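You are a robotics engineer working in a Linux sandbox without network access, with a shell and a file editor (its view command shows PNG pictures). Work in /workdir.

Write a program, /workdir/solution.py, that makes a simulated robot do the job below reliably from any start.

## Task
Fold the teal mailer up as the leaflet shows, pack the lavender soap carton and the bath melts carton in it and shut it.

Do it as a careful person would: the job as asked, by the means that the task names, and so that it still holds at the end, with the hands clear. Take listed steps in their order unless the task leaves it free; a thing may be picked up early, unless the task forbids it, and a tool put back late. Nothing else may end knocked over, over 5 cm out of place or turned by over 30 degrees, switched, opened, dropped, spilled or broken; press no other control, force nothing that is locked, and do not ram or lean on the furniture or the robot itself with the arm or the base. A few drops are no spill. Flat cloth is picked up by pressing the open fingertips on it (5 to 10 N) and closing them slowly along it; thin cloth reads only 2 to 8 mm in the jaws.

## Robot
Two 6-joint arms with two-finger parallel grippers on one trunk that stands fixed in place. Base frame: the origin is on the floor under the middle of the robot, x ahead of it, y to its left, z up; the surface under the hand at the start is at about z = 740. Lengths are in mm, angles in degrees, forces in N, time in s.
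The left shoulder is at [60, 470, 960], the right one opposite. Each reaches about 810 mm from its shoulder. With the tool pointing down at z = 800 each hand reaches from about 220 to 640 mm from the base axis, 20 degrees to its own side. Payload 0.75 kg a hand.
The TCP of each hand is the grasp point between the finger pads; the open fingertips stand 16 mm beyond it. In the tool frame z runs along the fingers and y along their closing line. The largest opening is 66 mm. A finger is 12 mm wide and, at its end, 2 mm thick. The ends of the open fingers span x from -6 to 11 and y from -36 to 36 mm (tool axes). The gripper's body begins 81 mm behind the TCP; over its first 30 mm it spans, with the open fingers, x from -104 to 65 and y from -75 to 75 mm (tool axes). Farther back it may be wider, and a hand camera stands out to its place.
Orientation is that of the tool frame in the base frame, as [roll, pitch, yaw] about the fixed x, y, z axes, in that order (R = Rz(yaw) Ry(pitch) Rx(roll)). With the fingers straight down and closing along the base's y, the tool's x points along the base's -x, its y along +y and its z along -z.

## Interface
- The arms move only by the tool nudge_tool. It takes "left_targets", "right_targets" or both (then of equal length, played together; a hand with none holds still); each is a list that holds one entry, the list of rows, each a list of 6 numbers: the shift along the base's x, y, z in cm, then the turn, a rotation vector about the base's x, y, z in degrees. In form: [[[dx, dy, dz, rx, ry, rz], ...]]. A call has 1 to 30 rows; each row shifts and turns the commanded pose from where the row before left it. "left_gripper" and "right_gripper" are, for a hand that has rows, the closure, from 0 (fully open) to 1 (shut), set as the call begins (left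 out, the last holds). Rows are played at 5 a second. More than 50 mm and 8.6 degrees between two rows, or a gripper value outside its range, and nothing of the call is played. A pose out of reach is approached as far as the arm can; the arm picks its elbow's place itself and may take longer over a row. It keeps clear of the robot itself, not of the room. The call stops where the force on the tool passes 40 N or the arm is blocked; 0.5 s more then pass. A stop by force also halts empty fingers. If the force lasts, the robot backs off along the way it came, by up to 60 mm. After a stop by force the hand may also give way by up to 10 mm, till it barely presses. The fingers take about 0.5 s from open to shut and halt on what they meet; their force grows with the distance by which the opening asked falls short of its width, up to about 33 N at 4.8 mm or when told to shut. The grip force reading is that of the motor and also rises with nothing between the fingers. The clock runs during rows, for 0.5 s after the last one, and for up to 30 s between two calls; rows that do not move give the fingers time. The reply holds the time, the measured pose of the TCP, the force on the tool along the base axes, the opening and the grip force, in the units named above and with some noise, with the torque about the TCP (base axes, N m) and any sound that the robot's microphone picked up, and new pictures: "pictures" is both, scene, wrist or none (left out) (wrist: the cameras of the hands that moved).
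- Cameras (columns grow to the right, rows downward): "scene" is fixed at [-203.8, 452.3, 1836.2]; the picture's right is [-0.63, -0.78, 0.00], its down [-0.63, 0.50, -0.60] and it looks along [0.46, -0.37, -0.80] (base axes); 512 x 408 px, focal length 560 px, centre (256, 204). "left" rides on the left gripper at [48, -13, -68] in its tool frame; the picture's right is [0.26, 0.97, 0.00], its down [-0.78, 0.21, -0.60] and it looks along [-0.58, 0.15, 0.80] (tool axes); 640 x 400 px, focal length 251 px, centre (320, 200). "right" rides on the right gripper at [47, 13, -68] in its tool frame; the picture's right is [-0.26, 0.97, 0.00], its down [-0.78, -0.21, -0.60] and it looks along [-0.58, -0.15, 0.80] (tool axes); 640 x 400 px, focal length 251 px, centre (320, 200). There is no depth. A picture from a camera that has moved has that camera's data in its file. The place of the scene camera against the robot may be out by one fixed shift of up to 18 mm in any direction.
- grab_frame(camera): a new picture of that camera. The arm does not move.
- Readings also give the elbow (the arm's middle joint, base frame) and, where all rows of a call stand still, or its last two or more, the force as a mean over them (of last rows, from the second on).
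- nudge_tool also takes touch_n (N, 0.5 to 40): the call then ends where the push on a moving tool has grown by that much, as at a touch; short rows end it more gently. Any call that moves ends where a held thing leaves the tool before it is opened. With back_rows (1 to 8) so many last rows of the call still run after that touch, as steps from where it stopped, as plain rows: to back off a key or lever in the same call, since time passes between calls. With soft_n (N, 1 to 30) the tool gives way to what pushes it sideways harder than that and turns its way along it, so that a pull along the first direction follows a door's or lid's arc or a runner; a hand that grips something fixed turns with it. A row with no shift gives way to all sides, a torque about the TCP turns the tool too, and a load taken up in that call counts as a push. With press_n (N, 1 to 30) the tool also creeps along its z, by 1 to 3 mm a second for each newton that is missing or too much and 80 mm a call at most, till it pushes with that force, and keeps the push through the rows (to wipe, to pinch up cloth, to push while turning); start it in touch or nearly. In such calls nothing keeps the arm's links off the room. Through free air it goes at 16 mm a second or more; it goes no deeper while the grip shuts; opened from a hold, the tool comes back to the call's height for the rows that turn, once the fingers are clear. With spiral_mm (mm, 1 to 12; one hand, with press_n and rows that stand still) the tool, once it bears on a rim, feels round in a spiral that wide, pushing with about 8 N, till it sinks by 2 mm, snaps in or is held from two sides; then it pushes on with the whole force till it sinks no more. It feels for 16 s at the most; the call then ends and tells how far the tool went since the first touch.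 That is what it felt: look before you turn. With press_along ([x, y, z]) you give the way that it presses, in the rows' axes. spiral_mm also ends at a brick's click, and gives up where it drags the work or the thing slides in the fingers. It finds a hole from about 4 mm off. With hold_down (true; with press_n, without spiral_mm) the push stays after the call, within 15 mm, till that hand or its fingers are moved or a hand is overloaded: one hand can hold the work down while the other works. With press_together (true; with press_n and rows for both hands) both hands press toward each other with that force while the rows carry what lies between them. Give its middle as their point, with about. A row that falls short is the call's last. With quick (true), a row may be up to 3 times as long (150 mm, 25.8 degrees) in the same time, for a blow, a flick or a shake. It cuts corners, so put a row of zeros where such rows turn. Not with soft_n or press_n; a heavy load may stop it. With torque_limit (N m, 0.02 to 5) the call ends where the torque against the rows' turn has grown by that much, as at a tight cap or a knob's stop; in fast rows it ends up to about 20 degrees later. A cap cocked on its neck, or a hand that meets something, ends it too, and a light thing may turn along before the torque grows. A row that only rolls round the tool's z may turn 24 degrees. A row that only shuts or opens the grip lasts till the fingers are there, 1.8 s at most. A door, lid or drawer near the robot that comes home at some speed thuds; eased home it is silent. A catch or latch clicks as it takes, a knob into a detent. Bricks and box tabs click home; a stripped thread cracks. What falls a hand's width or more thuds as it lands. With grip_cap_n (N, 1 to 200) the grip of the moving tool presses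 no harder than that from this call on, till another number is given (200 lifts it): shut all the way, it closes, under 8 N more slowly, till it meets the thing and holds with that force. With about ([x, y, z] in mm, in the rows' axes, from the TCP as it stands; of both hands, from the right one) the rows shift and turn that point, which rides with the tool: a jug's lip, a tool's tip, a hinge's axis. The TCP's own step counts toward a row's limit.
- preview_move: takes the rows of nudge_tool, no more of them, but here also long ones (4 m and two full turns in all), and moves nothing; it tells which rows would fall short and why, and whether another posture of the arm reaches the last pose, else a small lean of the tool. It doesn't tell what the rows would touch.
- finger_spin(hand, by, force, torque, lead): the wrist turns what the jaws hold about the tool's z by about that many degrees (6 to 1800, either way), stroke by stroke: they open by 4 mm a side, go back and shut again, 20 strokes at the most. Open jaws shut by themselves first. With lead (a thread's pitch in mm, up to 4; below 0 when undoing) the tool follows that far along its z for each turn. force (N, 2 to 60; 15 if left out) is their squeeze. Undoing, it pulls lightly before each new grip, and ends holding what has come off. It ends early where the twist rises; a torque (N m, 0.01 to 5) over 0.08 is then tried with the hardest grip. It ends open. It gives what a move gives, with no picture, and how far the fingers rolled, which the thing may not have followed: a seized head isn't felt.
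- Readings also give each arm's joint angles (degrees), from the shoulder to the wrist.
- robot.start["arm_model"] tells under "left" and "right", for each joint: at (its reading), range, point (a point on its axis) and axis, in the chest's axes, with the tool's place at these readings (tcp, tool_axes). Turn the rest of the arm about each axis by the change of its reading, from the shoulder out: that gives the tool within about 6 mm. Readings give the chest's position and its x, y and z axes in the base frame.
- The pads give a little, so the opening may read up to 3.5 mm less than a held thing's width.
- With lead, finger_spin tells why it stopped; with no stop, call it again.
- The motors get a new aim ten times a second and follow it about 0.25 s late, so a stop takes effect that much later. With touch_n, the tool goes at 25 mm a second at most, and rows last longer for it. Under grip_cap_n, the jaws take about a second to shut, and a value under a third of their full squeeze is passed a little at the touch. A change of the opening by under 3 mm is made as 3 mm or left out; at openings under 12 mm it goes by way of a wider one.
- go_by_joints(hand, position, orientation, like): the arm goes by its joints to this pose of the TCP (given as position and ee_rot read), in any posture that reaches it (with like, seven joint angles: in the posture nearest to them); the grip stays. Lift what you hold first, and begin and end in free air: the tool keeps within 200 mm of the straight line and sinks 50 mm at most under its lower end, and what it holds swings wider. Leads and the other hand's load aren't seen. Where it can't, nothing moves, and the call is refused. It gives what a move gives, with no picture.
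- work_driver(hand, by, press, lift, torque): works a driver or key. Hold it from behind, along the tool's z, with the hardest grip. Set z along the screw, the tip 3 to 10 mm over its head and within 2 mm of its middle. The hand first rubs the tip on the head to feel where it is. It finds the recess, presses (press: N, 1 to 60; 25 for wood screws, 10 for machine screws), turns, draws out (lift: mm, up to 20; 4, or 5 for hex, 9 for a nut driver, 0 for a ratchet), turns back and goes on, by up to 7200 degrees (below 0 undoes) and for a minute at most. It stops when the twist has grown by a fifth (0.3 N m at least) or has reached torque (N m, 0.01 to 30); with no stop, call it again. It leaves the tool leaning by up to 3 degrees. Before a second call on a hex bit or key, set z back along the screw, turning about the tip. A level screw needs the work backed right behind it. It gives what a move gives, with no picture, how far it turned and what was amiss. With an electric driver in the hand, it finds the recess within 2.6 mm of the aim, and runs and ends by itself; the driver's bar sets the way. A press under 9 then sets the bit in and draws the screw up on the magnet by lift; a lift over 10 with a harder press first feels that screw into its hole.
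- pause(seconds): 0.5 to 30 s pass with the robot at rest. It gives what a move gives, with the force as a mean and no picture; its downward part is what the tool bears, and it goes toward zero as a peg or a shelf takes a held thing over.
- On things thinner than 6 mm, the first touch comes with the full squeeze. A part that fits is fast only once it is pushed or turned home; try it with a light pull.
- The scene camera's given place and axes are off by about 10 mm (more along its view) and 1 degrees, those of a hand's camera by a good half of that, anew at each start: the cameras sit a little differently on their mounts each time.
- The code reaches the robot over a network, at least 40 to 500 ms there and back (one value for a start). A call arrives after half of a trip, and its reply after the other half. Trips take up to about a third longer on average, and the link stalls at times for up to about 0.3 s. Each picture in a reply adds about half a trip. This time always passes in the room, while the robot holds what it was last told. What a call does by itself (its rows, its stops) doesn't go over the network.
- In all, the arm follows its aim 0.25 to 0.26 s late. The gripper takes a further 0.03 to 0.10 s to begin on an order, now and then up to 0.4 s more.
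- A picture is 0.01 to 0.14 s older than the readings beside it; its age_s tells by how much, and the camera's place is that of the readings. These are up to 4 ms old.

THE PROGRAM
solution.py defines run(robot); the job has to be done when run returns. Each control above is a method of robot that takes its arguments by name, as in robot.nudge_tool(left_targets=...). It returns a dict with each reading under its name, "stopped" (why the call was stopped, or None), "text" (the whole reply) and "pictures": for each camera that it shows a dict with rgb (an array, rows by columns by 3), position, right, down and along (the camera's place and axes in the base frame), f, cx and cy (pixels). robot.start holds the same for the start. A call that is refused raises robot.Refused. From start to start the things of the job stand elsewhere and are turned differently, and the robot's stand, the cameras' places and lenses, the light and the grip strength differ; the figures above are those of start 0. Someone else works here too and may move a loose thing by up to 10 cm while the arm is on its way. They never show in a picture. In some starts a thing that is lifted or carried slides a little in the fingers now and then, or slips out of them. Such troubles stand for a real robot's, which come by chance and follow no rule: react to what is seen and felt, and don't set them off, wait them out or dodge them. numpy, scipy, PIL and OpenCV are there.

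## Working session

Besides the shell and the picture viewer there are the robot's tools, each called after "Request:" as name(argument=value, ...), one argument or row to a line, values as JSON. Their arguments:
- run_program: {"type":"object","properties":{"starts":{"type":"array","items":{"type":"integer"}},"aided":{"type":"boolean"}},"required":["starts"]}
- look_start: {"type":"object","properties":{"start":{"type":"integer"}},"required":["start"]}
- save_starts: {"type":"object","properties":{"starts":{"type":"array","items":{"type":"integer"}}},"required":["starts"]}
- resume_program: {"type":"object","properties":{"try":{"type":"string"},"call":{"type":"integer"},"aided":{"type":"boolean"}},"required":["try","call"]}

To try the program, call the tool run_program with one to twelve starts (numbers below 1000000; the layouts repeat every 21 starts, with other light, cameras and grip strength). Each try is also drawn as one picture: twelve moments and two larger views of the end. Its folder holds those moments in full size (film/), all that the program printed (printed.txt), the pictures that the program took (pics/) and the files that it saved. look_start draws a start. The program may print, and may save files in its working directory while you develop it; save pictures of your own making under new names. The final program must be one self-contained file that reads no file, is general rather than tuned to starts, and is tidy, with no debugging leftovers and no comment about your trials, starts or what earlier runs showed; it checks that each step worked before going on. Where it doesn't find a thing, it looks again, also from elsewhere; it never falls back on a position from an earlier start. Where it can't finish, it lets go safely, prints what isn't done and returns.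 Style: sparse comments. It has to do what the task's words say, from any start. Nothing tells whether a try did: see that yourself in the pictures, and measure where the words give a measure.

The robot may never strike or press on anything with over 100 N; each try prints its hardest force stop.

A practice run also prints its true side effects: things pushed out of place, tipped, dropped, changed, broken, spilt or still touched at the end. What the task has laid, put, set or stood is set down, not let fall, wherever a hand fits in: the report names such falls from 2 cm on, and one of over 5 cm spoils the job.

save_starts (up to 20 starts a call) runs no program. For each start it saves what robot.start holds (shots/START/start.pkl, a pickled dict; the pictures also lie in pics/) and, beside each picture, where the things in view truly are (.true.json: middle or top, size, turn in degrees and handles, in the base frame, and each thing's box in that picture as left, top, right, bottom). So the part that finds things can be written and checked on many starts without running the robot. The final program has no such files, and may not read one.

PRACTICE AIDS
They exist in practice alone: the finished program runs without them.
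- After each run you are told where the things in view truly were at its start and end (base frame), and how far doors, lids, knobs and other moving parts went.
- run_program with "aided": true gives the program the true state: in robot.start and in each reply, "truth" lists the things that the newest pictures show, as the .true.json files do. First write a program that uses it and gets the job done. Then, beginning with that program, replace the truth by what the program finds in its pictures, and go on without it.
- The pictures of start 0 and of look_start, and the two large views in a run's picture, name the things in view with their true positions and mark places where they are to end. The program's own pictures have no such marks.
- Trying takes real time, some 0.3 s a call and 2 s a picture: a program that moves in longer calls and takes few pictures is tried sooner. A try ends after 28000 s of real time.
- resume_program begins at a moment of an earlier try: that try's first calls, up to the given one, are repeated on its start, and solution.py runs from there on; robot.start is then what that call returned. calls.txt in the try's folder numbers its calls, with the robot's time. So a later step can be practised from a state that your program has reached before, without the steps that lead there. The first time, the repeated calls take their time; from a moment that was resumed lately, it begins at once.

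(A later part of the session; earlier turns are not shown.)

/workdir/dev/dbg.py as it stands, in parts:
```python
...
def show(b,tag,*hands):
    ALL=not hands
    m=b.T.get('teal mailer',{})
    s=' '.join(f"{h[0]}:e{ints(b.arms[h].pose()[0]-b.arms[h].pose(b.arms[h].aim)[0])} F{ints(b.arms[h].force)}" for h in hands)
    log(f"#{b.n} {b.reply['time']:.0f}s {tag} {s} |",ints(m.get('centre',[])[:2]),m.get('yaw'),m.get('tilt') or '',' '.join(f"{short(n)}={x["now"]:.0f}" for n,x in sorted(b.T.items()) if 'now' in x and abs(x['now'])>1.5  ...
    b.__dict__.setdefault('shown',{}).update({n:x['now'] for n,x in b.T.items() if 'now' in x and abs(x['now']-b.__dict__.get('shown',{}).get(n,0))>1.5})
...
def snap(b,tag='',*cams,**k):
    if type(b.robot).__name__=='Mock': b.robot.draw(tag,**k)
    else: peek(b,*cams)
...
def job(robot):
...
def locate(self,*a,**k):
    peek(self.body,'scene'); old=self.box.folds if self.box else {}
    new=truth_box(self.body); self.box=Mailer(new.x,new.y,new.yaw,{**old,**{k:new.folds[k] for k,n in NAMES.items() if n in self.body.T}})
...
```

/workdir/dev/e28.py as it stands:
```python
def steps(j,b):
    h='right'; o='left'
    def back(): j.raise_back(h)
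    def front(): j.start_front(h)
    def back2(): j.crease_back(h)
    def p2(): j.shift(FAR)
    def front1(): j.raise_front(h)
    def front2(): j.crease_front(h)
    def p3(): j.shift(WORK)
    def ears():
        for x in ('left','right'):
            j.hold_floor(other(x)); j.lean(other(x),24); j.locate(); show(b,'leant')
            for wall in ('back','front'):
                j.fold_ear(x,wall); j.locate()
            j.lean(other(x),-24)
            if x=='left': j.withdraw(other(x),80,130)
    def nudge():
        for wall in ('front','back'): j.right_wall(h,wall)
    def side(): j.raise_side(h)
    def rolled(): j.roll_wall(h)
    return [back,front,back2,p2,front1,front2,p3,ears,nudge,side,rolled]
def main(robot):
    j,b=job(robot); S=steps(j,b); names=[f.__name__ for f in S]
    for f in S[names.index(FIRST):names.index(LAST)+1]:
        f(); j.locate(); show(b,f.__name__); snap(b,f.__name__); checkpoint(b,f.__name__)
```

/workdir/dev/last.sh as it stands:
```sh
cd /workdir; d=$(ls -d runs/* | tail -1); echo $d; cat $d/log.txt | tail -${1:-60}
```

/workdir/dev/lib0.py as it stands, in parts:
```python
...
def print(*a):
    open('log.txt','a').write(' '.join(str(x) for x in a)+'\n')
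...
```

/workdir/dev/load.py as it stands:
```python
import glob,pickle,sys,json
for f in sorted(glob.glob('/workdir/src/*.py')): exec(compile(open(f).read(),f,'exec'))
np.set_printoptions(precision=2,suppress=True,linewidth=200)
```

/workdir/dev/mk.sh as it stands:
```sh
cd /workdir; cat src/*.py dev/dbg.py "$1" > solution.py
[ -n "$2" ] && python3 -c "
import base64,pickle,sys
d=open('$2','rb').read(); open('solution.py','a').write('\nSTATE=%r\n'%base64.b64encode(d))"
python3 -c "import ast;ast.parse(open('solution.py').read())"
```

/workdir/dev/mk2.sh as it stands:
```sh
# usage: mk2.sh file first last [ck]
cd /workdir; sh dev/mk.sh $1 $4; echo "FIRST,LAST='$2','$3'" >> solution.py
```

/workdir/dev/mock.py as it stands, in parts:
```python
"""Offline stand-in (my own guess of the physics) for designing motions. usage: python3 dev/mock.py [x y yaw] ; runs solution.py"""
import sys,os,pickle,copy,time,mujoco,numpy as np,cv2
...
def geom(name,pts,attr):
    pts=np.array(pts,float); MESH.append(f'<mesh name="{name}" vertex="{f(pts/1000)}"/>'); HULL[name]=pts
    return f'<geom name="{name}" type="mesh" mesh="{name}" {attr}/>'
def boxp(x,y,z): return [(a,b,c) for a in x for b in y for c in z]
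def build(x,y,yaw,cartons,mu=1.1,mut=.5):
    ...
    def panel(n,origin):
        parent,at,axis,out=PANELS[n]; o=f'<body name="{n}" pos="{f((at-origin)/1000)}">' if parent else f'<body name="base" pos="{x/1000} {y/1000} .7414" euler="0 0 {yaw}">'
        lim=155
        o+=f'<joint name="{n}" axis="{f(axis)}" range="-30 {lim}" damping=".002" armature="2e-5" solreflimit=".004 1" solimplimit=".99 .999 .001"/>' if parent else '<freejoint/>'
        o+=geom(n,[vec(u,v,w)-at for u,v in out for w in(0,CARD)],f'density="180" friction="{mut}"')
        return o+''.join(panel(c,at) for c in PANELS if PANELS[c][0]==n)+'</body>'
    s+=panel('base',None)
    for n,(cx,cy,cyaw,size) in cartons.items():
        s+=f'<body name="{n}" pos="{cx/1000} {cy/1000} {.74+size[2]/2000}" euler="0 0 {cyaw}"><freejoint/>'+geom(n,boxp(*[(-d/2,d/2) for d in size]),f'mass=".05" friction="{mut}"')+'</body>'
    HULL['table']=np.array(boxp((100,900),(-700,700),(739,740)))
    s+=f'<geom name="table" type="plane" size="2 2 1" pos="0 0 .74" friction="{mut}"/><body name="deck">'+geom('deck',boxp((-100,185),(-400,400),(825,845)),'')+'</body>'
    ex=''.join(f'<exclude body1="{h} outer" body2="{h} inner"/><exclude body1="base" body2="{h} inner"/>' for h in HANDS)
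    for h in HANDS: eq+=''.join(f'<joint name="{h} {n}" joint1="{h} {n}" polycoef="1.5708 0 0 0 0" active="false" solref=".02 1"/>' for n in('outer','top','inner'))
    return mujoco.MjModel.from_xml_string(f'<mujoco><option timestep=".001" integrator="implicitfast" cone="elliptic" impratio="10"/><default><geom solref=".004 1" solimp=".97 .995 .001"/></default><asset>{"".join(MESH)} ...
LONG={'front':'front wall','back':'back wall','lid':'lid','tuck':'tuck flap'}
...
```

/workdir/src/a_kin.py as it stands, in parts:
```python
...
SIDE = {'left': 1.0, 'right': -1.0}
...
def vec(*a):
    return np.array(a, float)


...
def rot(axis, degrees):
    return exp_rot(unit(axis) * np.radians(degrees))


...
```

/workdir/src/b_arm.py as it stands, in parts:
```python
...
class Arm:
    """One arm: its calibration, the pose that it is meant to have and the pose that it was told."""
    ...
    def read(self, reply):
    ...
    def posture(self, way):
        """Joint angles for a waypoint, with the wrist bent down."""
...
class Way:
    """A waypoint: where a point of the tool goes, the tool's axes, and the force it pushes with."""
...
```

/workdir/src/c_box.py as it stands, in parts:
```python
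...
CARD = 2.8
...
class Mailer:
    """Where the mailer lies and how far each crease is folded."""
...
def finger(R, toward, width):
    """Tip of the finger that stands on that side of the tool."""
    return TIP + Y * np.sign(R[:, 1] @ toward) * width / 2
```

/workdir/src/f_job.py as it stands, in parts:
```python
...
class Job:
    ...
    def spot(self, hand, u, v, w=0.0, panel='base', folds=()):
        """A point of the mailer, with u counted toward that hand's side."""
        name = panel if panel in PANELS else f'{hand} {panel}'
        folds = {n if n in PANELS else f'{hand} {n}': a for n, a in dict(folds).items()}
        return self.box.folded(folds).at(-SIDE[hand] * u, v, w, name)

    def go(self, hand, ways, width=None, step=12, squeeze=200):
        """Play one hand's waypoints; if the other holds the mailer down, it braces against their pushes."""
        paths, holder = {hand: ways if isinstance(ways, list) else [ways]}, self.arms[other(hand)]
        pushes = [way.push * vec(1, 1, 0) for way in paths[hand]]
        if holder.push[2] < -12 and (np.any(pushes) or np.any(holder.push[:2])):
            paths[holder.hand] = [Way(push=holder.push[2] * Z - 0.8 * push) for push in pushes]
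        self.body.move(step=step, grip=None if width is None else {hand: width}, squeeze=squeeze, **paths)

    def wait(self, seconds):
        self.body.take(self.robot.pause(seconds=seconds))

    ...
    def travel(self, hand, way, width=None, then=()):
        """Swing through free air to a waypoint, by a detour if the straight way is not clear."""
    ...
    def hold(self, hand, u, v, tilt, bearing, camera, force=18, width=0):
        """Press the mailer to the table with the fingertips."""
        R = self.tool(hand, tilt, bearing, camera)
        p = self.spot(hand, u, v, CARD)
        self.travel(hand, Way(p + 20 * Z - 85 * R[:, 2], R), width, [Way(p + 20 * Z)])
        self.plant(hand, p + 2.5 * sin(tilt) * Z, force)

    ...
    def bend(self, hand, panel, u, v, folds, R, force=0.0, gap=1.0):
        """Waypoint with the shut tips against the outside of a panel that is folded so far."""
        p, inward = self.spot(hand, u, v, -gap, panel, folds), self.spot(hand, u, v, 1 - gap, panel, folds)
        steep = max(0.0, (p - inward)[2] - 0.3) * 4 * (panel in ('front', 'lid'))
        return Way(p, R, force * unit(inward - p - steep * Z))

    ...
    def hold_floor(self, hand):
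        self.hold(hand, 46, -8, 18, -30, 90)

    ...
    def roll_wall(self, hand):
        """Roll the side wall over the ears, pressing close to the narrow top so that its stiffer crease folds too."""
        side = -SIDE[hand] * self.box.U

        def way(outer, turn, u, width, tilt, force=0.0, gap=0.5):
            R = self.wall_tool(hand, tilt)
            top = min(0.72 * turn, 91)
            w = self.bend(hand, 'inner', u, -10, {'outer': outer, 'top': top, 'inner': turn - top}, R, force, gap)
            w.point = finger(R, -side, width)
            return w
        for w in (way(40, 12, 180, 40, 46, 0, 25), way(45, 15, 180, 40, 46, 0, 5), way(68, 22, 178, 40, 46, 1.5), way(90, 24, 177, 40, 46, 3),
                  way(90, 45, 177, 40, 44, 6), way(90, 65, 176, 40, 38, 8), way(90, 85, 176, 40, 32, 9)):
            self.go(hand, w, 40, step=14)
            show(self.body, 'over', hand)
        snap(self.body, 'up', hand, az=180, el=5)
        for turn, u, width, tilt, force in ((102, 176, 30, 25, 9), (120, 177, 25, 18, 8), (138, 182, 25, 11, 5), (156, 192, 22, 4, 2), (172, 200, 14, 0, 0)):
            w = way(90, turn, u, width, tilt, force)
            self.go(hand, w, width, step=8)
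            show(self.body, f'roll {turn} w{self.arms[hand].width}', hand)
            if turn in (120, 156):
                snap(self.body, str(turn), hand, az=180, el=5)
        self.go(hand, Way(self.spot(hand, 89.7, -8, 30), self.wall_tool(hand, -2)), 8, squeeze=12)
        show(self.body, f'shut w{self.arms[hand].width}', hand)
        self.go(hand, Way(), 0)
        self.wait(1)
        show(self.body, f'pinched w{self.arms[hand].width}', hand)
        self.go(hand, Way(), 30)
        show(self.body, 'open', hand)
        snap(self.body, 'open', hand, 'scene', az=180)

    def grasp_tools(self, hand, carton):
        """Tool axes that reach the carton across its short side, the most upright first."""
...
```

View /workdir/runs/054_start15/film.png

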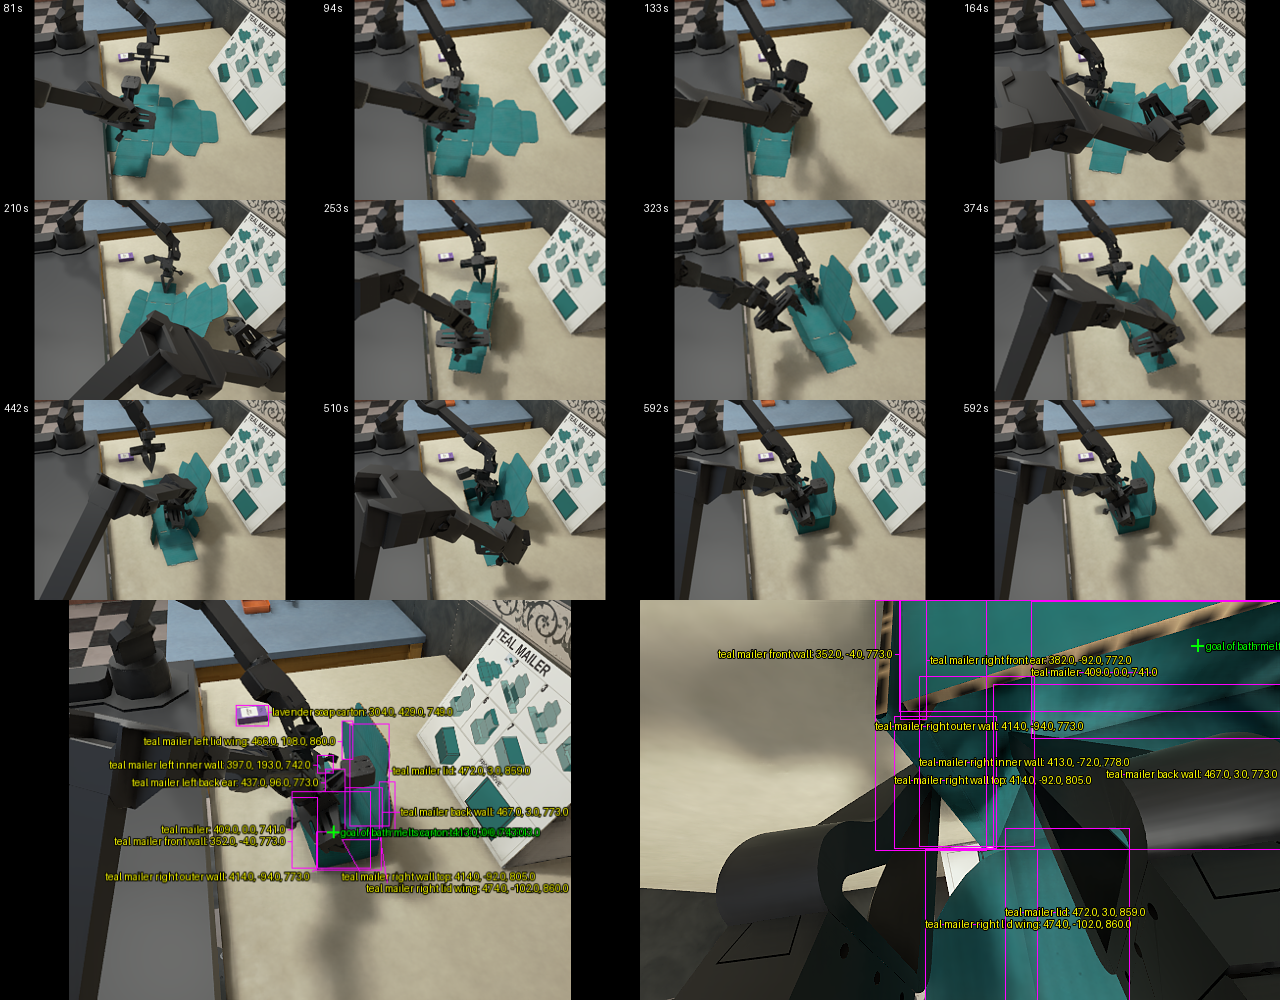

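```bash
cd /workdir; python3 - <<'EOF'
s=open('dev/mock.py').read()
s=s.replace('''        return o+''.join(panel(c,at)''','''        if n=='base': o+=geom('floor',[vec(u,v,w)-at for u,v,w in boxp((-84.3,84.3),(-50,50),(0,CARD))],'mass="0" contype="0" conaffinity="0"')
        if n.endswith('inner'): o+=geom(n+' tab',[vec(-SIDE[n.split()[0]]*u,v,w)-at for u,v,w in boxp((224,228),(-39,39),(0,CARD))],'mass="0" contype="0" conaffinity="0"')
        return o+''.join(panel(c,at)''')
s=s.replace('''<exclude body1="base" body2="{h} inner"/>\'''','''<exclude body1="base" body2="{h} inner"/><pair geom1="floor" geom2="{h} inner tab" friction=".5 .5 0 0 0" solref=".004 1" solimp=".97 .995 .001"/>\'''')
s=s.replace("t[2]<1.5 and","t[2]<.6 and")
s=s.replace('mu=1.1','mu=.8')
open('dev/mock.py','w').write(s)
s=open('src/f_job.py').read()
a=s.index("    def roll_wall("); b=s.index("    def grasp_tools(")
open('tmp/old_roll.txt','w').write(s[a:b])
s=s[:a]+'''    def roll_wall(self, hand):
        """Roll the side wall over the ears with one finger while the other keeps it upright, then pinch its foot."""
        side = -SIDE[hand] * self.box.U

        def tool(tilt):
            return rot(self.box.U, 7) @ self.tool(hand, tilt, 0, 90)

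        def way(outer, turn, u, width, tilt, force=0.0, gap=0.5):
            top = min(0.5 * turn, 78)
            w = self.bend(hand, 'inner', u, -10, {'outer': outer, 'top': top, 'inner': turn - top}, tool(tilt), force, gap)
            w.point = finger(w.R, -side, width)
            return w
        first = way(self.box.folds[hand + ' outer'], 20, 212, 34, 24, 0, 30)
        self.travel(hand, first, 34)
        for w in (way(45, 20, 212, 34, 24, 0, 10), way(68, 22, 210, 34, 24, 1, 5), way(90, 24, 205, 34, 24, 2), way(90, 45, 192, 34, 24, 4),
                  way(90, 65, 184, 34, 24, 6), way(90, 85, 180, 34, 24, 7)):
            self.go(hand, w, 34, step=14)
            show(self.body, 'over', hand)
        snap(self.body, 'up', hand, az=180, el=5)
        for turn, u, width, tilt, force in ((102, 180, 31, 22, 7), (120, 184, 31, 17, 6), (134, 192, 33, 12, 4), (143, 204, 37, 9, 3), (150, 214, 37, 6, 2)):
            w = way(90, turn, u, width, tilt, force)
            self.go(hand, w, width, step=8)
            show(self.body, f'roll {turn} w{self.arms[hand].width}', hand)
            if turn in (120, 150):
                snap(self.body, str(turn), hand, az=180, el=5)
        for width, z, tilt in ((28, 12, 2), (18, 10, 0), (9, 10, -1)):
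            self.go(hand, Way(self.spot(hand, 94.6 - width / 2, -10, z), tool(tilt)), width)
            show(self.body, f'shut w{self.arms[hand].width}', hand)
        self.go(hand, Way(), 0)
        self.wait(1)
        show(self.body, f'pinched w{self.arms[hand].width}', hand)
        snap(self.body, 'pinched', hand, az=180, el=5)
        self.go(hand, Way(push=-22 * Z))
        show(self.body, f'down w{self.arms[hand].width}', hand)
        self.go(hand, Way(), 26)
        show(self.body, 'open', hand)
        snap(self.body, 'open', hand, 'scene', az=180)

'''+s[b:]
s=s.replace("self.hold(hand, 46, -8, 18, -30, 90)","self.hold(hand, 44, -8, 18, -30, 90)")
open('src/f_job.py','w').write(s)
EOF
cat > dev/e36.py <<'EOF'
def main(robot):
    j,b=job(robot); h='right'
    j.hold_floor('left'); j.locate()
    j.roll_wall(h); j.locate(); show(b,'end')
EOF
sh dev/mk.sh dev/e36.py; python3 dev/mock.py "x=405,y=0,yaw=-90,stiff=1.2,folds={'back':88,'front':89,'left back ear':82,'left front ear':82,'right back ear':82,'right front ear':82,'lid':3,'right outer':43,'right top':4,'right inner':16}" 2>&1 | cut -c1-220
```

```text
EXC Failed('the right arm cannot reach [ 395. -195.  817.]') main:906 roll_wall:740 travel:439 posture:160
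  {'left': array([  51.,   42.,   88.,    5.,   32., -132.]), 'right': array([ 26., -13., 134.,   7.,  51., -38.])} real 2s
```

View /workdir/tmp/m.png

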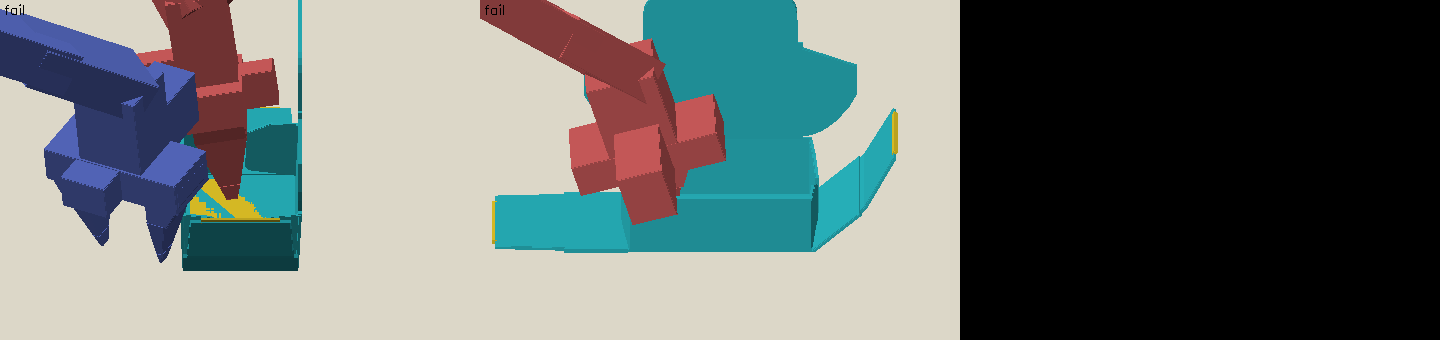

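```bash
cd /workdir; cat > tmp/g.py <<'EOF'
exec(open('/workdir/dev/load.py').read())
np.set_printoptions(precision=0,suppress=True,linewidth=200)
j=Job.__new__(Job); a=Arm('right')
for box in (Mailer(405,0,-90),Mailer(405,0,-85),Mailer(390,10,-98)):
 for lean in (7,14):
  j.box=box; print(box.x,box.y,box.yaw,lean)
  for u,z in ((210,85),(150,100),(100,110),(90,70),(90,10)):
    s=''
    for tilt in (0,8,14,19,24,30):
        R=rot(box.U,lean)@j.tool('right',tilt,0,-90); p=j.spot('right',u,-10,z)
        try: q=a.posture(Way(p,R)); s+=f' |{q[3]:4.0f}{q[4]:3.0f}{q[5]-180:5.0f}'
        except Failed: s+='      ---     '
    print(f'{u:3} {z:3}',s)
EOF
python3 tmp/g.py
```

```text
405 0 -90 7
210  85  |  -6 48 -136 |   4 41 -147 |  13 37 -157 |  23 34 -168 |  34 33 -180 |  48 33 -195
150 100  |  -6 56 -131 |   2 47 -139 |   9 42 -147 |  17 38 -155 |  27 35 -166 |  41 33 -180
100 110  |  -6 62 -128 |   0 53 -133 |   7 46 -140 |  14 41 -146 |  22 37 -155 |  35 34 -168
 90  70  |  -6 58 -126 |   0 48 -132 |   7 41 -139 |  15 36 -147 |  25 32 -158 |  40 29 -174
 90  10  |  -7 50 -125 |   0 40 -132 |   9 33 -141 |  19 28 -152 |  32 25 -166 |  53 23 -187
405 0 -90 14
210  85  | -14 41 -128 |  -4 33 -139 |   7 28 -152 |  21 25 -166 |  37 23 -184 |  56 25 -205
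150 100  | -14 49 -124 |  -6 40 -131 |   2 33 -140 |  12 29 -151 |  25 25 -165 |  44 24 -185
100 110  | -13 56 -121 |  -7 46 -127 |  -1 39 -133 |   6 33 -141 |  17 28 -152 |  34 25 -170
 90  70  | -14 52 -119 |  -9 41 -125 |  -2 33 -132 |   7 28 -141 |  19 23 -154 |  42 20 -177
 90  10  | -16 44 -116 | -10 33 -122 |  -2 25 -131 |  10 19 -144 |  30 15 -165 |  64 14 -201
405 0 -85 7
210  85  |  -5 49 -144 |   5 43 -155 |  15 40 -165 |  24 38 -175 |  34 37 -185 |  45 38 -198
150 100  |  -5 56 -138 |   3 49 -146 |  11 44 -154 |  19 41 -163 |  29 39 -172 |  41 38 -185
100 110  |  -5 62 -134 |   2 54 -140 |   9 48 -147 |  16 44 -154 |  24 40 -163 |  36 38 -175
 90  70  |  -6 58 -132 |   2 49 -139 |   9 43 -147 |  17 39 -155 |  27 35 -165 |  40 33 -179
 90  10  |  -6 50 -131 |   2 41 -140 |  11 35 -149 |  21 31 -160 |  33 28 -173 |  50 27 -191
405 0 -85 14
210  85  | -12 41 -137 |  -1 34 -149 |  12 30 -163 |  24 28 -176 |  38 28 -191 |  53 30 -208
150 100  | -12 48 -131 |  -3 40 -140 |   6 35 -150 |  16 31 -161 |  29 29 -174 |  45 29 -192
100 110  | -12 55 -128 |  -5 46 -135 |   3 39 -142 |  11 35 -151 |  22 31 -162 |  37 29 -178
 90  70  | -13 50 -125 |  -6 41 -133 |   2 34 -141 |  12 29 -151 |  25 26 -165 |  44 24 -185
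 90  10  | -15 43 -123 |  -7 33 -131 |   3 26 -142 |  16 21 -156 |  35 19 -176 |  61 19 -203
390 10 -98 7
210  85  |  -8 48 -121 |  -1 38 -129 |   8 32 -138 |  18 27 -149 |  32 24 -164 |  53 23 -187
150 100  |  -7 56 -118 |  -2 46 -123 |   4 38 -129 |  11 33 -137 |  21 28 -148 |  39 23 -166
100 110  |  -7 63 -115 |  -2 52 -119 |   2 44 -124 |   8 38 -130 |  15 32 -138 |  29 26 -152
 90  70  |  -7 58 -114 |  -3 47 -118 |   2 39 -123 |   8 32 -130 |  18 26 -139 |  35 21 -158
 90  10  |  -8 51 -113 |  -3 39 -118 |   3 31 -124 |  11 24 -133 |  25 18 -148 |  55 14 -179
390 10 -98 14
210  85  | -17 43 -111 | -12 33 -117 |  -5 25 -126 |   6 19 -138 |  26 15 -159 |  62 14 -197
150 100  | -16 51 -109 | -12 41 -113 |  -7 33 -119 |  -1 26 -126 |  10 20 -138 |  35 15 -164
100 110  | -15 58 -108 | -12 47 -111 |  -8 39 -115 |  -4 32 -120 |   3 25 -128 |  19 18 -144
 90  70  | -16 54 -106 | -13 42 -109 | -10 34 -113 |  -5 26 -118 |   3 20 -127 |  26 13 -150
 90  10  | -18 47 -104 | -15 35 -106 | -12 25 -110 |  -7 18 -115 |   6 11 -130 |  67  6 -192
```

```bash
cd /workdir; python3 - <<'EOF'
s=open('src/f_job.py').read()
s=s.replace("20, 212, 34, 24, 0, 30)","20, 208, 34, 8, 0, 32)")
s=s.replace("""(way(45, 20, 212, 34, 24, 0, 10), way(68, 22, 210, 34, 24, 1, 5), way(90, 24, 205, 34, 24, 2), way(90, 45, 192, 34, 24, 4),
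                  way(90, 65, 184, 34, 24, 6), way(90, 85, 180, 34, 24, 7))""","""(way(45, 20, 208, 34, 10, 0, 14), way(68, 22, 208, 34, 15, 1, 5), way(90, 24, 205, 34, 20, 2), way(90, 45, 194, 34, 21, 4),
                  way(90, 65, 185, 34, 21, 6), way(90, 85, 180, 34, 21, 7))""")
s=s.replace("(102, 180, 31, 22, 7)","(102, 180, 31, 20, 7)")
open('src/f_job.py','w').write(s)
EOF
sh dev/mk.sh dev/e36.py; python3 dev/mock.py "x=405,y=0,yaw=-90,stiff=1.2,folds={'back':88,'front':89,'left back ear':82,'left front ear':82,'right back ear':82,'right front ear':82,'lid':3,'right outer':43,'right top':4,'right inner':16}" 2>&1 | cut -c1-220
```

```text
#10 21s over r:e0,-1,-1 F-1,-1,-2 | 405,0 -89.9  BW=87 FW=88 LBE=82 LFE=82 L=3 RBE=83 RFE=84 RIW=17 ROW=44 RWT=4 r_fingerm~right inner:1
#11 22s over r:e1,0,0 F-2,-3,0 | 405,0 -89.9  RBE=86 RFE=87 RIW=21 ROW=64 RWT=7 r_fingerm~right inner:1 r_tipm~right inner:1
#12 24s over r:e2,0,1 F-1,-4,2 | 405,0 -90.0  RBE=89 RFE=89 RIW=26 ROW=85 RWT=11 r_tipm~right inner:3
#13 25s over r:e0,4,3 F2,0,4 | 405,0 -90.0  RIW=32 ROW=90 RWT=16 r_tipm~right inner:5
#14 26s over r:e-1,3,1 F3,0,5 | 405,0 -90.0  RIW=37 ROW=86 RWT=35 r_tipm~right inner:5
#15 26s over r:e0,2,4 F-2,0,13 | 405,0 -90.0  RIW=41 ROW=83 RWT=45 r_tipm~right inner:6 r_tipp~right top:7
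#16 27s roll 102 w31.0 r:e1,2,8 F-5,-4,15 | 405,0 -90.0  RIW=39 ROW=86 r_tipp~right top:3 r_tipm~right inner:6
#17 28s roll 120 w31.1 r:e1,-4,0 F-4,-3,7 | 405,1 -90.0  RIW=45 ROW=82 RWT=75 r_tipp~right outer:4 r_tipm~right inner:7
#18 29s roll 134 w33.1 r:e2,-3,2 F-3,-3,6 | 405,1 -90.0  RIW=47 ROW=86 RWT=84 r_tipm~right inner:7
#19 30s roll 143 w37.2 r:e5,-2,3 F-5,-1,5 | 405,1 -90.0  RIW=53 RWT=87 r_tipm~right inner:6
#20 31s roll 150 w37.2 r:e4,0,3 F0,-1,3 | 405,1 -90.0  RIW=58 ROW=88 RWT=90 r_tipm~right inner:6
#21 32s shut w28.3 r:e4,0,4 F-1,-1,3 | 405,1 -90.1  RIW=64 RWT=95 r_tipm~right inner:4
#22 33s shut w19.6 r:e4,1,6 F0,-4,4 | 405,1 -90.1  RIW=89 RWT=80 r_tipm~right inner:24
#23 34s shut w10.2 r:e4,1,5 F4,2,1 | 405,1 -90.1  RIW=110 RWT=68 r_tipm~right inner:22 r_fingerp~right outer:6
#25 35s pinched w7.8 r:e4,0,4 F4,0,0 | 404,1 -90.2  RIW=99 ROW=90 RWT=82 r_fingerp~right outer:22 r_tipm~right inner:32 r_fingerm~right inner:4
   ! 26 click
#26 38s down w7.7 r:e3,0,3 F3,4,19 | 404,1 -90.3  RIW=91 RWT=91 r_fingerp~right outer:8 r_tipm~right inner:33 r_fingerm~right inner:5
#27 40s open r:e0,-1,0 F0,-1,-1 | 404,1 -90.3  RWT=89 r_fingerp~right outer:3 r_tipm~right inner:18
#28 40s end  | 404,1 -90.3  BW=87 FW=89 LBE=82 LFE=82 L=3 RBE=89 RFE=89 RIW=90 ROW=89 RWT=89 
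  {'left': array([  51.,   42.,   88.,    5.,   32., -132.]), 'right': array([  51.,   43.,   83.,   -8.,   51., -123.])} real 9s
```

View /workdir/tmp/m.png

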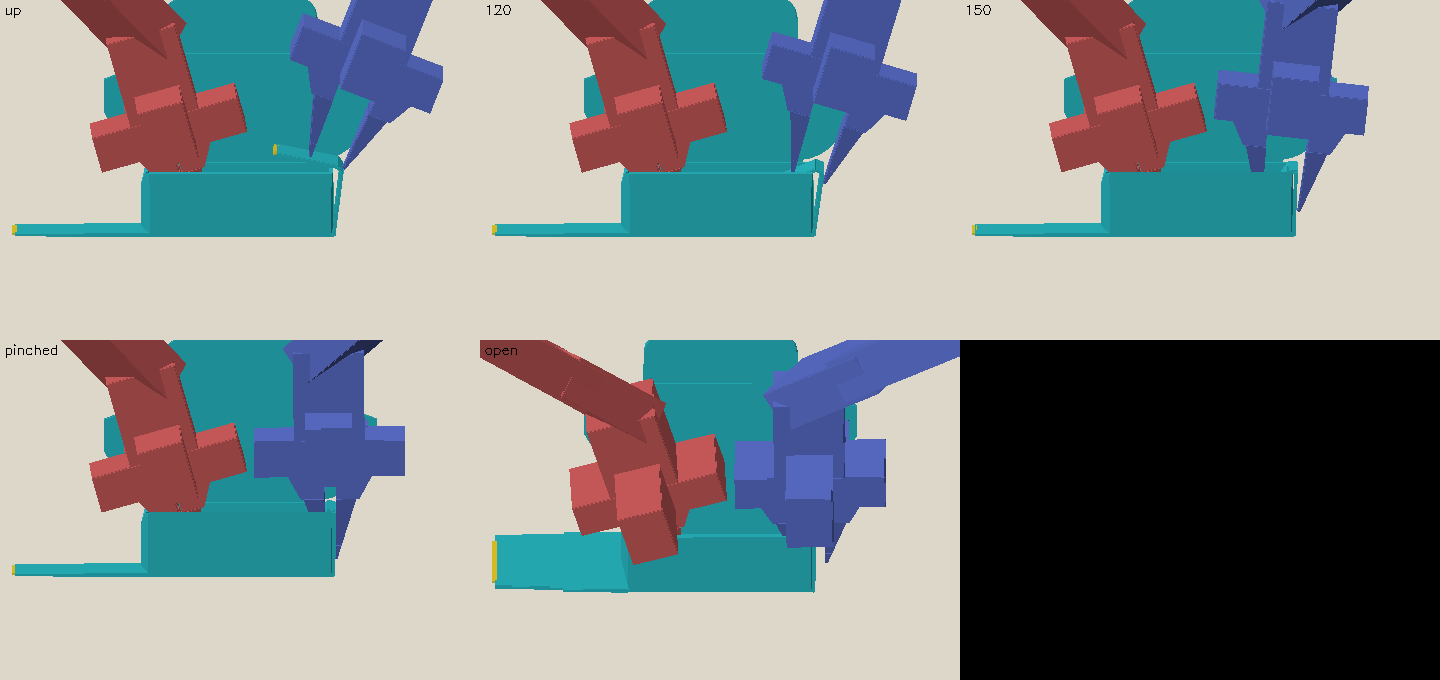

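```bash
cd /workdir; python3 - <<'EOF'
s=open('src/f_job.py').read()
a=s.index("        first = way(self.box.folds[hand + ' outer']"); b=s.index("            w = way(90, turn, u, width, tilt, force)")
s=s[:a]+'''        self.travel(hand, way(self.box.folds[hand + ' outer'], 20, 208, 44, 8, 0, 32), 44)
        for outer, turn, u, tilt, force, gap in ((45, 20, 208, 10, 0, 14), (68, 22, 208, 15, 1, 5), (90, 24, 205, 20, 2, 1),
                                                 (90, 45, 194, 21, 4, 1), (90, 65, 186, 21, 6, 1), (90, 85, 183, 21, 7, 1)):
            self.go(hand, way(outer, turn, u, 44, tilt, force, gap), step=14)
            show(self.body, 'over', hand)
        snap(self.body, 'up', hand, az=180, el=5)
        for turn, u, width, tilt, force in ((102, 182, 31, 20, 7), (120, 185, 30, 17, 6), (134, 192, 33, 12, 4), (143, 204, 37, 9, 3), (150, 214, 37, 6, 2)):
'''+s[b:]
s=s.replace("            show(self.body, 'over', hand)\n        snap","            self.locate(); show(self.body, 'over', hand)\n        snap") if 0 else s
open('src/f_job.py','w').write(s)
EOF
sh dev/mk.sh dev/e36.py; python3 dev/mock.py "x=405,y=0,yaw=-90,stiff=1.2,folds={'back':88,'front':89,'left back ear':82,'left front ear':82,'right back ear':82,'right front ear':82,'lid':3,'right outer':43,'right top':4,'right inner':16}" 2>&1 | cut -c1-170 | tail -17; sh dev/mk2.sh dev/e28.py rolled rolled runs/054_start15/side.ck
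```

```text
#13 25s over r:e0,4,3 F3,-1,6 | 405,0 -90.0  RIW=31 ROW=90 RWT=15 r_tipm~right inner:5
#14 26s over r:e0,3,1 F3,0,5 | 405,0 -90.0  RIW=37 ROW=87 RWT=32 r_tipm~right inner:5
#15 26s over r:e1,-1,-1 F-3,1,6 | 404,0 -90.1  RIW=40 ROW=82 RWT=53 r_tipm~right inner:6
#16 27s roll 102 w31.2 r:e1,-5,-3 F-3,-3,6 | 404,0 -90.1  RIW=42 ROW=80 RWT=69 r_tipm~right inner:7 r_tipp~right outer:3
#17 28s roll 120 w30.2 r:e2,-4,0 F-4,-3,8 | 404,0 -90.1  RIW=46 ROW=82 RWT=75 r_tipm~right inner:7
#18 29s roll 134 w33.1 r:e3,-3,2 F-4,-3,6 | 404,1 -90.1  ROW=86 RWT=84 r_tipm~right inner:7
#19 30s roll 143 w37.1 r:e3,-2,3 F-2,-3,5 | 404,1 -90.1  RIW=53 RWT=88 r_tipm~right inner:5
#20 31s roll 150 w37.2 r:e4,0,3 F0,-1,3 | 404,1 -90.1  RIW=58 ROW=88 RWT=90 r_tipm~right inner:5
#21 32s shut w28.3 r:e4,0,4 F-1,-1,3 | 404,1 -90.1  RIW=64 RWT=95 r_tipm~right inner:4
#22 33s shut w19.6 r:e4,1,6 F-4,-4,12 | 404,1 -90.1  RIW=89 RWT=80 r_tipm~right inner:25
#23 34s shut w10.2 r:e4,1,5 F4,2,0 | 404,1 -90.1  RIW=111 ROW=89 RWT=68 r_tipm~right inner:21 r_fingerp~right outer:6
#25 35s pinched w7.8 r:e4,0,4 F3,0,0 | 404,1 -90.2  RIW=99 RWT=82 r_tipm~right inner:32 r_fingerp~right outer:9 r_fingerm~right inner:3
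   ! 26 click
#26 38s down w7.7 r:e3,0,3 F3,3,19 | 404,1 -90.3  RIW=91 RWT=91 r_fingerp~right outer:9 r_tipm~right inner:27 r_fingerm~right inner:5
#27 40s open r:e0,-1,0 F0,-1,-1 | 404,1 -90.3  RWT=89 r_fingerp~right outer:3 r_tipm~right inner:17 r_fingerm~right inner:0
#28 40s end  | 404,1 -90.3  BW=87 FW=89 LBE=82 LFE=82 L=3 RBE=89 RFE=89 RIW=90 ROW=89 RWT=89 
  {'left': array([  51.,   42.,   88.,    5.,   32., -132.]), 'right': array([  51.,   43.,   83.,   -8.,   51., -123.])} real 10s
```

Request:
resume_program(
  try="054_start15",
  call=266,
  aided=true,
)

```text
start 15: the program ran to its end; ended at 606 s after 29 calls; force stops 0; side effects: gift box is still touched; gift box right inner is still touched; gift box left front ear is still touched; picture: runs/055_start15/film.png
truly, at the start (base frame, mm): teal mailer middle [348.0, 19.0, 741.0], turned -96.0 degrees; lavender soap carton middle [535.0, 204.0, 749.0], turned 55.0 degrees; teal mailer inside top [352.0, 19.0, 743.0], turned -96.0 degrees; bath melts carton middle [442.0, -269.0, 749.0], turned -25.0 degrees; teal mailer right inner wall middle [327.0, -174.0, 741.0], turned to 0.0 degrees (shut 90.0, open 0.0); teal mailer right wall top middle [330.0, -140.0, 741.0], turned to 0.0 degrees (shut 90.0, open 0.0); teal mailer right outer wall middle [334.0, -105.0, 741.0], turned to -0.0 degrees (shut 90.0, open 0.0); teal mailer right front ear middle [249.0, -86.0, 741.0], turned to -0.0 degrees (shut 90.0, open 0.0); teal mailer right back ear middle [422.0, -105.0, 741.0], turned to 0.0 degrees (shut 90.0, open 0.0); teal mailer front wall middle [261.0, 29.0, 741.0], turned to 0.0 degrees (shut 90.0, open 0.0); teal mailer right lid wing middle [510.0, -105.0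, 741.0], turned to 0.0 degrees (shut 90.0, open 0.0); teal mailer back wall middle [436.0, 9.0, 741.0], turned to -0.0 degrees (shut 90.0, open 0.0); teal mailer lid middle [521.0, 0.0, 741.0], turned to -0.0 degrees (shut 90.0, open 0.0); teal mailer left front ear middle [275.0, 143.0, 741.0], turned to -0.0 degrees (shut 90.0, open 0.0); teal mailer left outer wall middle [362.0, 143.0, 741.0], turned to -0.0 degrees (shut 90.0, open 0.0)
truly, at the end (base frame, mm): teal mailer middle [410.0, -2.0, 742.0], turned -87.0 degrees; lavender soap carton middle [304.0, 429.0, 749.0], turned 90.0 degrees; teal mailer inside top [414.0, -2.0, 743.0], turned -87.0 degrees; teal mailer right outer wall middle [414.0, -96.0, 774.0], turned to 89.9 degrees (shut 90.0, open 0.0); teal mailer right front ear middle [382.0, -94.0, 773.0], turned to 89.5 degrees (shut 90.0, open 0.0); teal mailer right inner wall middle [413.0, -84.0, 779.0], turned to 119.8 degrees (shut 90.0, open 0.0); teal mailer right wall top middle [414.0, -93.0, 807.0], turned to 47.5 degrees (shut 90.0, open 0.0); teal mailer left front ear middle [372.0, 92.0, 772.0], turned to 75.2 degrees (shut 90.0, open 0.0); teal mailer right back ear middle [448.0, -91.0, 774.0], turned to 89.5 degrees (shut 90.0, open 0.0); teal mailer left back ear middle [439.0, 93.0, 773.0], turned to 80.2 degrees (shut 90.0, open 0.0); teal mailer front wall middle [352.0, -5.0, 773.0], turned to 88.9 degrees (shut 90.0, open 0.0); teal mailer left outer wall middle [404.0, 122.0, 742.0], turned to 0.2 degrees (shut 90.0, open 0.0); teal mailer back wall middle [468.0, 0.0, 773.0], turned to 85.7 degrees (shut 90.0, open 0.0); teal mailer right lid wing middle [475.0, -104.0, 860.0], turned to 9.2 degrees (shut 90.0, open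 0.0); teal mailer lid middle [474.0, 1.0, 860.0], turned to 1.2 degrees (shut 90.0, open 0.0); teal mailer left lid wing middle [469.0, 106.0, 859.0], turned to 0.0 degrees (shut 90.0, open 0.0)
truly, parts that move: teal mailer right inner wall turns from 90 (shut) to 0 (open) degrees: 0 at the start, 0 to 135.4 on the way, 119.8 at the end; teal mailer right wall top turns from 90 (shut) to 0 (open) degrees: 0 at the start, -0.1 to 59.6 on the way, 47.5 at the end; teal mailer right outer wall turns from 90 (shut) to 0 (open) degrees: -0 at the start, -0 to 90.5 on the way, 89.9 at the end; teal mailer right front ear turns from 90 (shut) to 0 (open) degrees: -0 at the start, -51.3 to 146.1 on the way, 89.5 at the end; teal mailer right back ear turns from 90 (shut) to 0 (open) degrees: 0 at the start, -33.9 to 142.3 on the way, 89.5 at the end; teal mailer front wall turns from 90 (shut) to 0 (open) degrees: 0 at the start, 0 to 152.9 on the way, 88.9 at the end; teal mailer right lid wing turns from 90 (shut) to 0 (open) degrees: 0 at the start, 0 to 26 on the way, 9.2 at the end; teal mailer back wall turns from 90 (shut) to 0 (open) degrees: -0 at the start, -0 to 149.8 on the way, 85.7 at the end
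```

```bash
cd /workdir; sh dev/last.sh 130 | cut -c1-150
```

```text
runs/055_start15
   ! 0 taken
#269 580s over r:e0,-2,-1 F0,-2,-1 | 409,-1 -87.0  BW=86 FW=89 LBE=80 LFE=78 RBE=83 RFE=86 RIW=16 RLW=9 ROW=46 
#270 581s over r:e0,1,0 F-3,-2,-1 | 409,-1 -87.0  RBE=86 RFE=88 ROW=69 
#271 583s over r:e0,1,0 F-2,-4,0 | 409,-1 -87.0  RBE=90 RFE=90 RIW=20 ROW=90 
#272 584s over r:e-2,3,1 F0,-1,4 | 409,-1 -87.0  RIW=34 
#273 584s over r:e-4,2,-1 F1,-1,4 | 409,-1 -87.0  RIW=54 
#274 586s over r:e-4,0,-5 F2,0,4 | 409,-1 -87.0  RIW=82 ROW=87 
#276 587s roll 102 w31.1 r:e-2,-6,-7 F-2,-3,4 | 409,-1 -87.0  RBE=88 RIW=104 ROW=82 RWT=20 
   ! 277 stopped in row 2 (right hand): the held thing left the tool; the commanded pose is now the measured one
#278 590s roll 120 w30.4 r:e0,-3,-4 F0,0,3 | 409,-1 -87.0  RIW=116 ROW=85 RWT=14 
#280 591s roll 134 w33.6 r:e1,-4,-2 F-3,-2,2 | 409,-1 -87.0  RIW=123 ROW=87 RWT=15 
#281 592s roll 143 w37.5 r:e2,-5,-1 F-2,-2,2 | 409,-1 -87.0  RIW=130 ROW=89 
#282 593s roll 150 w37.5 r:e2,-3,-1 F-2,-3,2 | 409,-1 -87.0  RIW=134 
#284 594s shut w28.8 r:e3,-1,4 F-3,-5,7 | 409,-1 -87.0  RBE=90 RIW=135 RWT=22 
   ! 285 stopped in row 1 (right hand): the held thing left the tool; the commanded pose is now the measured one
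#286 597s shut w18.2 r:e3,-1,3 F-3,-4,4 | 409,0 -87.0  RIW=126 RWT=44 
#287 598s shut w10.3 r:e2,-1,2 F2,2,-1 | 408,-1 -87.0  RIW=123 ROW=90 RWT=54 
#289 601s pinched w8.3 r:e1,-2,1 F1,2,0 | 408,-1 -88.0  RIW=121 RWT=58 
#291 603s down w8.3 r:e2,-2,1 F0,0,20 | 408,-1 -88.0   
#292 606s open r:e1,0,-2 F2,2,-2 | 409,-2 -87.0  LFE=76 RWT=48 
#295 606s rolled  | 410,-2 -87.0  BW=86 FW=89 LBE=80 LFE=75 RBE=90 RFE=90 RIW=120 RLW=9 ROW=90 RWT=48 
CHECKPOINT rolled 295 605.8
```

```bash
cd /workdir; python3 - <<'EOF'
s=open('src/f_job.py').read()
s=s.replace("top = min(0.5 * turn, 78)","top = np.clip(turn - 22, 4, 92)")
s=s.replace("""(68, 22, 208, 15, 1, 5), (90, 24, 205, 20, 2, 1),
                                                 (90, 45, 194, 21, 4, 1), (90, 65, 186, 21, 6, 1), (90, 85, 183, 21, 7, 1)):""","""(68, 22, 205, 15, 1, 5), (88, 22, 190, 21, 1, 2), (90, 24, 173, 21, 2, 1),
                                                 (90, 45, 173, 21, 7, 1), (90, 65, 173, 21, 9, 1), (90, 88, 174, 21, 10, 1)):""")
s=s.replace("(102, 182, 31, 20, 7), (120, 185, 30, 17, 6), (134, 192, 33, 12, 4)","(108, 175, 29, 20, 10), (122, 178, 27, 17, 8), (134, 190, 31, 12, 4)")
s=s.replace("            show(self.body, 'over', hand)","            snap(self.body, 'up', hand, az=180, el=5); show(self.body, 'over', hand)")
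s=s.replace("""        self.go(hand, Way(push=-22 * Z))
        show(self.body, f'down w{self.arms[hand].width}', hand)
""","""        self.go(hand, Way(push=-15 * Z))
        show(self.body, f'down w{self.arms[hand].width}', hand)
        self.go(hand, Way(push=-6 * Z), 11)
        show(self.body, f'loose w{self.arms[hand].width}', hand)
""")
open('src/f_job.py','w').write(s)
EOF
sh dev/mk.sh dev/e36.py; python3 dev/mock.py "x=405,y=0,yaw=-90,stiff=1.2,folds={'back':88,'front':89,'left back ear':82,'left front ear':82,'right back ear':82,'right front ear':82,'lid':3,'right outer':43,'right top':4,'right inner':16}" 2>&1 | cut -c1-170 | tail -20; sh dev/mk2.sh dev/e28.py rolled rolled runs/054_start15/side.ck
```

```text
#12 23s over r:e3,-1,2 F-1,-4,2 | 405,1 -90.0  RBE=89 RFE=89 RIW=24 ROW=82 RWT=9 r_tipm~right inner:3
#13 24s over r:e3,1,3 F2,-1,4 | 405,1 -90.0  RIW=20 ROW=88 RWT=8 r_tipm~right inner:5
#14 25s over r:e2,-1,0 F1,-8,4 | 405,1 -90.0  RIW=25 ROW=90 RWT=14 r_tipm~right inner:9
#15 26s over r:e2,-1,0 F3,-8,7 | 404,1 -90.0  RIW=27 RWT=32 r_tipm~right inner:11
#16 27s over r:e1,-2,1 F-4,-4,11 | 404,1 -90.1  RWT=56 r_tipm~right inner:11
#17 28s roll 108 w29.2 r:e2,-5,0 F-4,-3,11 | 404,1 -90.1  RIW=29 ROW=88 RWT=86 r_tipm~right inner:11
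#18 29s roll 122 w27.2 r:e2,-5,2 F-5,-3,10 | 404,1 -90.1  RWT=94 r_tipm~right inner:11
#19 30s roll 134 w31.1 r:e4,-3,3 F0,-2,6 | 405,1 -90.1  RIW=37 r_tipm~right inner:10
#20 31s roll 143 w37.1 r:e4,-2,3 F-3,-2,5 | 405,1 -90.1  RIW=44 RWT=98 r_tipm~right inner:6
#21 32s roll 150 w37.2 r:e4,0,3 F0,-1,3 | 404,1 -90.1  RIW=50 r_tipm~right inner:4
#22 33s shut w28.3 r:e4,1,4 F-1,-1,3 | 404,1 -90.1  RIW=59 r_tipm~right inner:4
#23 34s shut w20.0 r:e4,2,6 F0,-4,3 | 404,1 -90.1  RIW=87 RWT=81 r_tipm~right inner:33
#24 35s shut w10.4 r:e4,2,5 F4,1,1 | 404,1 -90.1  RIW=110 RWT=68 r_fingerp~right outer:8 r_tipm~right inner:28
   ! 26 click
#26 36s pinched w7.8 r:e4,0,4 F4,1,0 | 404,1 -90.2  RIW=91 ROW=90 RWT=90 r_tipm~right inner:33 r_fingerp~right outer:11 r_fingerm~right inner:6
#27 38s down w7.8 r:e3,0,3 F2,-2,16 | 404,1 -90.3   r_fingerp~right outer:10 r_tipm~right inner:27 r_fingerm~right inner:5
#28 39s loose w11.1 r:e-4,0,-6 F1,3,-2 | 404,1 -90.3   r_fingerp~right outer:3 r_tipm~right inner:26 r_fingerm~right inner:5
#29 40s open r:e-2,1,0 F-1,-1,-1 | 404,1 -90.3   
#30 40s end  | 404,1 -90.3  BW=88 FW=89 LBE=82 LFE=82 L=3 RBE=89 RFE=89 RIW=90 ROW=89 RWT=89 
  {'left': array([  51.,   42.,   88.,    5.,   32., -132.]), 'right': array([  52.,   43.,   83.,   -8.,   51., -123.])} real 10s
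```

Request:
resume_program(
  try="054_start15",
  call=266,
  aided=true,
)

```text
start 15: the program ran to its end; ended at 578 s after 2 calls; force stops 1, the hardest at 54 N; side effects: gift box is still touched; picture: runs/056_start15/film.png
truly, at the start (base frame, mm): teal mailer middle [348.0, 19.0, 741.0], turned -96.0 degrees; lavender soap carton middle [535.0, 204.0, 749.0], turned 55.0 degrees; teal mailer inside top [352.0, 19.0, 743.0], turned -96.0 degrees; bath melts carton middle [442.0, -269.0, 749.0], turned -25.0 degrees; teal mailer right inner wall middle [327.0, -174.0, 741.0], turned to 0.0 degrees (shut 90.0, open 0.0); teal mailer right wall top middle [330.0, -140.0, 741.0], turned to 0.0 degrees (shut 90.0, open 0.0); teal mailer right outer wall middle [334.0, -105.0, 741.0], turned to -0.0 degrees (shut 90.0, open 0.0); teal mailer right front ear middle [249.0, -86.0, 741.0], turned to -0.0 degrees (shut 90.0, open 0.0); teal mailer right back ear middle [422.0, -105.0, 741.0], turned to 0.0 degrees (shut 90.0, open 0.0); teal mailer front wall middle [261.0, 29.0, 741.0], turned to 0.0 degrees (shut 90.0, open 0.0); teal mailer right lid wing middle [510.0, -105.0, 741.0], turned to 0.0 degrees (shut 90.0, open 0.0); teal mailer back wall middle [436.0, 9.0, 741.0], turned to -0.0 degrees (shut 90.0, open 0.0); teal mailer lid middle [521.0, 0.0, 741.0], turned to -0.0 degrees (shut 90.0, open 0.0); teal mailer left front ear middle [275.0, 143.0, 741.0], turned to -0.0 degrees (shut 90.0, open 0.0); teal mailer left outer wall middle [362.0, 143.0, 741.0], turned to -0.0 degrees (shut 90.0, open 0.0)
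truly, at the end (base frame, mm): teal mailer middle [409.0, -1.0, 741.0], turned -87.0 degrees; lavender soap carton middle [304.0, 429.0, 749.0], turned 90.0 degrees; teal mailer inside top [413.0, 0.0, 743.0], turned -87.0 degrees; bath melts carton middle [299.0, -430.0, 749.0], turned -90.0 degrees; teal mailer left front ear middle [371.0, 93.0, 772.0], turned to 77.7 degrees (shut 90.0, open 0.0); teal mailer left back ear middle [437.0, 95.0, 773.0], turned to 80.2 degrees (shut 90.0, open 0.0); teal mailer front wall middle [352.0, -4.0, 773.0], turned to 89.2 degrees (shut 90.0, open 0.0); teal mailer left outer wall middle [402.0, 124.0, 742.0], turned to 0.0 degrees (shut 90.0, open 0.0); teal mailer back wall middle [467.0, 3.0, 773.0], turned to 86.2 degrees (shut 90.0, open 0.0); teal mailer right inner wall middle [418.0, -159.0, 817.0], turned to 16.0 degrees (shut 90.0, open 0.0); teal mailer right wall top middle [417.0, -142.0, 787.0], turned to 3.9 degrees (shut 90.0, open 0.0); teal mailer lid middle [472.0, 3.0, 859.0], turned to 1.4 degrees (shut 90.0, open 0.0); teal mailer right outer wall middle [415.0, -117.0, 763.0], turned to 42.9 degrees (shut 90.0, open 0.0); teal mailer left lid wing middle [466.0, 108.0, 860.0], turned to 0.0 degrees (shut 90.0, open 0.0); teal mailer right front ear middle [382.0, -94.0, 772.0], turned to 85.7 degrees (shut 90.0, open 0.0); teal mailer left inner wall middle [398.0, 193.0, 742.0], turned to 0.0 degrees (shut 90.0, open 0.0)
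truly, parts that move: teal mailer right inner wall turns from 90 (shut) to 0 (open) degrees: 0 at the start, 0 to 16 on the way, 16 at the end; teal mailer right wall top turns from 90 (shut) to 0 (open) degrees: 0 at the start, 0 to 3.9 on the way, 3.9 at the end; teal mailer right outer wall turns from 90 (shut) to 0 (open) degrees: -0 at the start, -0 to 42.9 on the way, 42.9 at the end; teal mailer right front ear turns from 90 (shut) to 0 (open) degrees: -0 at the start, -0 to 85.7 on the way, 85.7 at the end; teal mailer right back ear turns from 90 (shut) to 0 (open) degrees: 0 at the start, 0 to 83.3 on the way, 83.3 at the end; teal mailer front wall turns from 90 (shut) to 0 (open) degrees: 0 at the start, 0 to 89.2 on the way, 89.2 at the end; teal mailer right lid wing turns from 90 (shut) to 0 (open) degrees: 0 at the start, 0 to 0 on the way, 0 at the end; teal mailer back wall turns from 90 (shut) to 0 (open) degrees: -0 at the start, -0 to 86.2 on the way, 86.2 at the end
```

```bash
cd /workdir; sh dev/last.sh 130 | cut -c1-150
```

```text
runs/056_start15
   ! 0 taken
   ! 268 stops so far: 1, the hardest at 54 N / stopped in row 25 (right hand): the force on the tool passed its limit at 54 N (the readings are from 
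EXC Failed('stopped in row 25 (right hand): the force on the tool passed its limit at 54 N (the readings are from after the stop); the commanded pose 
```

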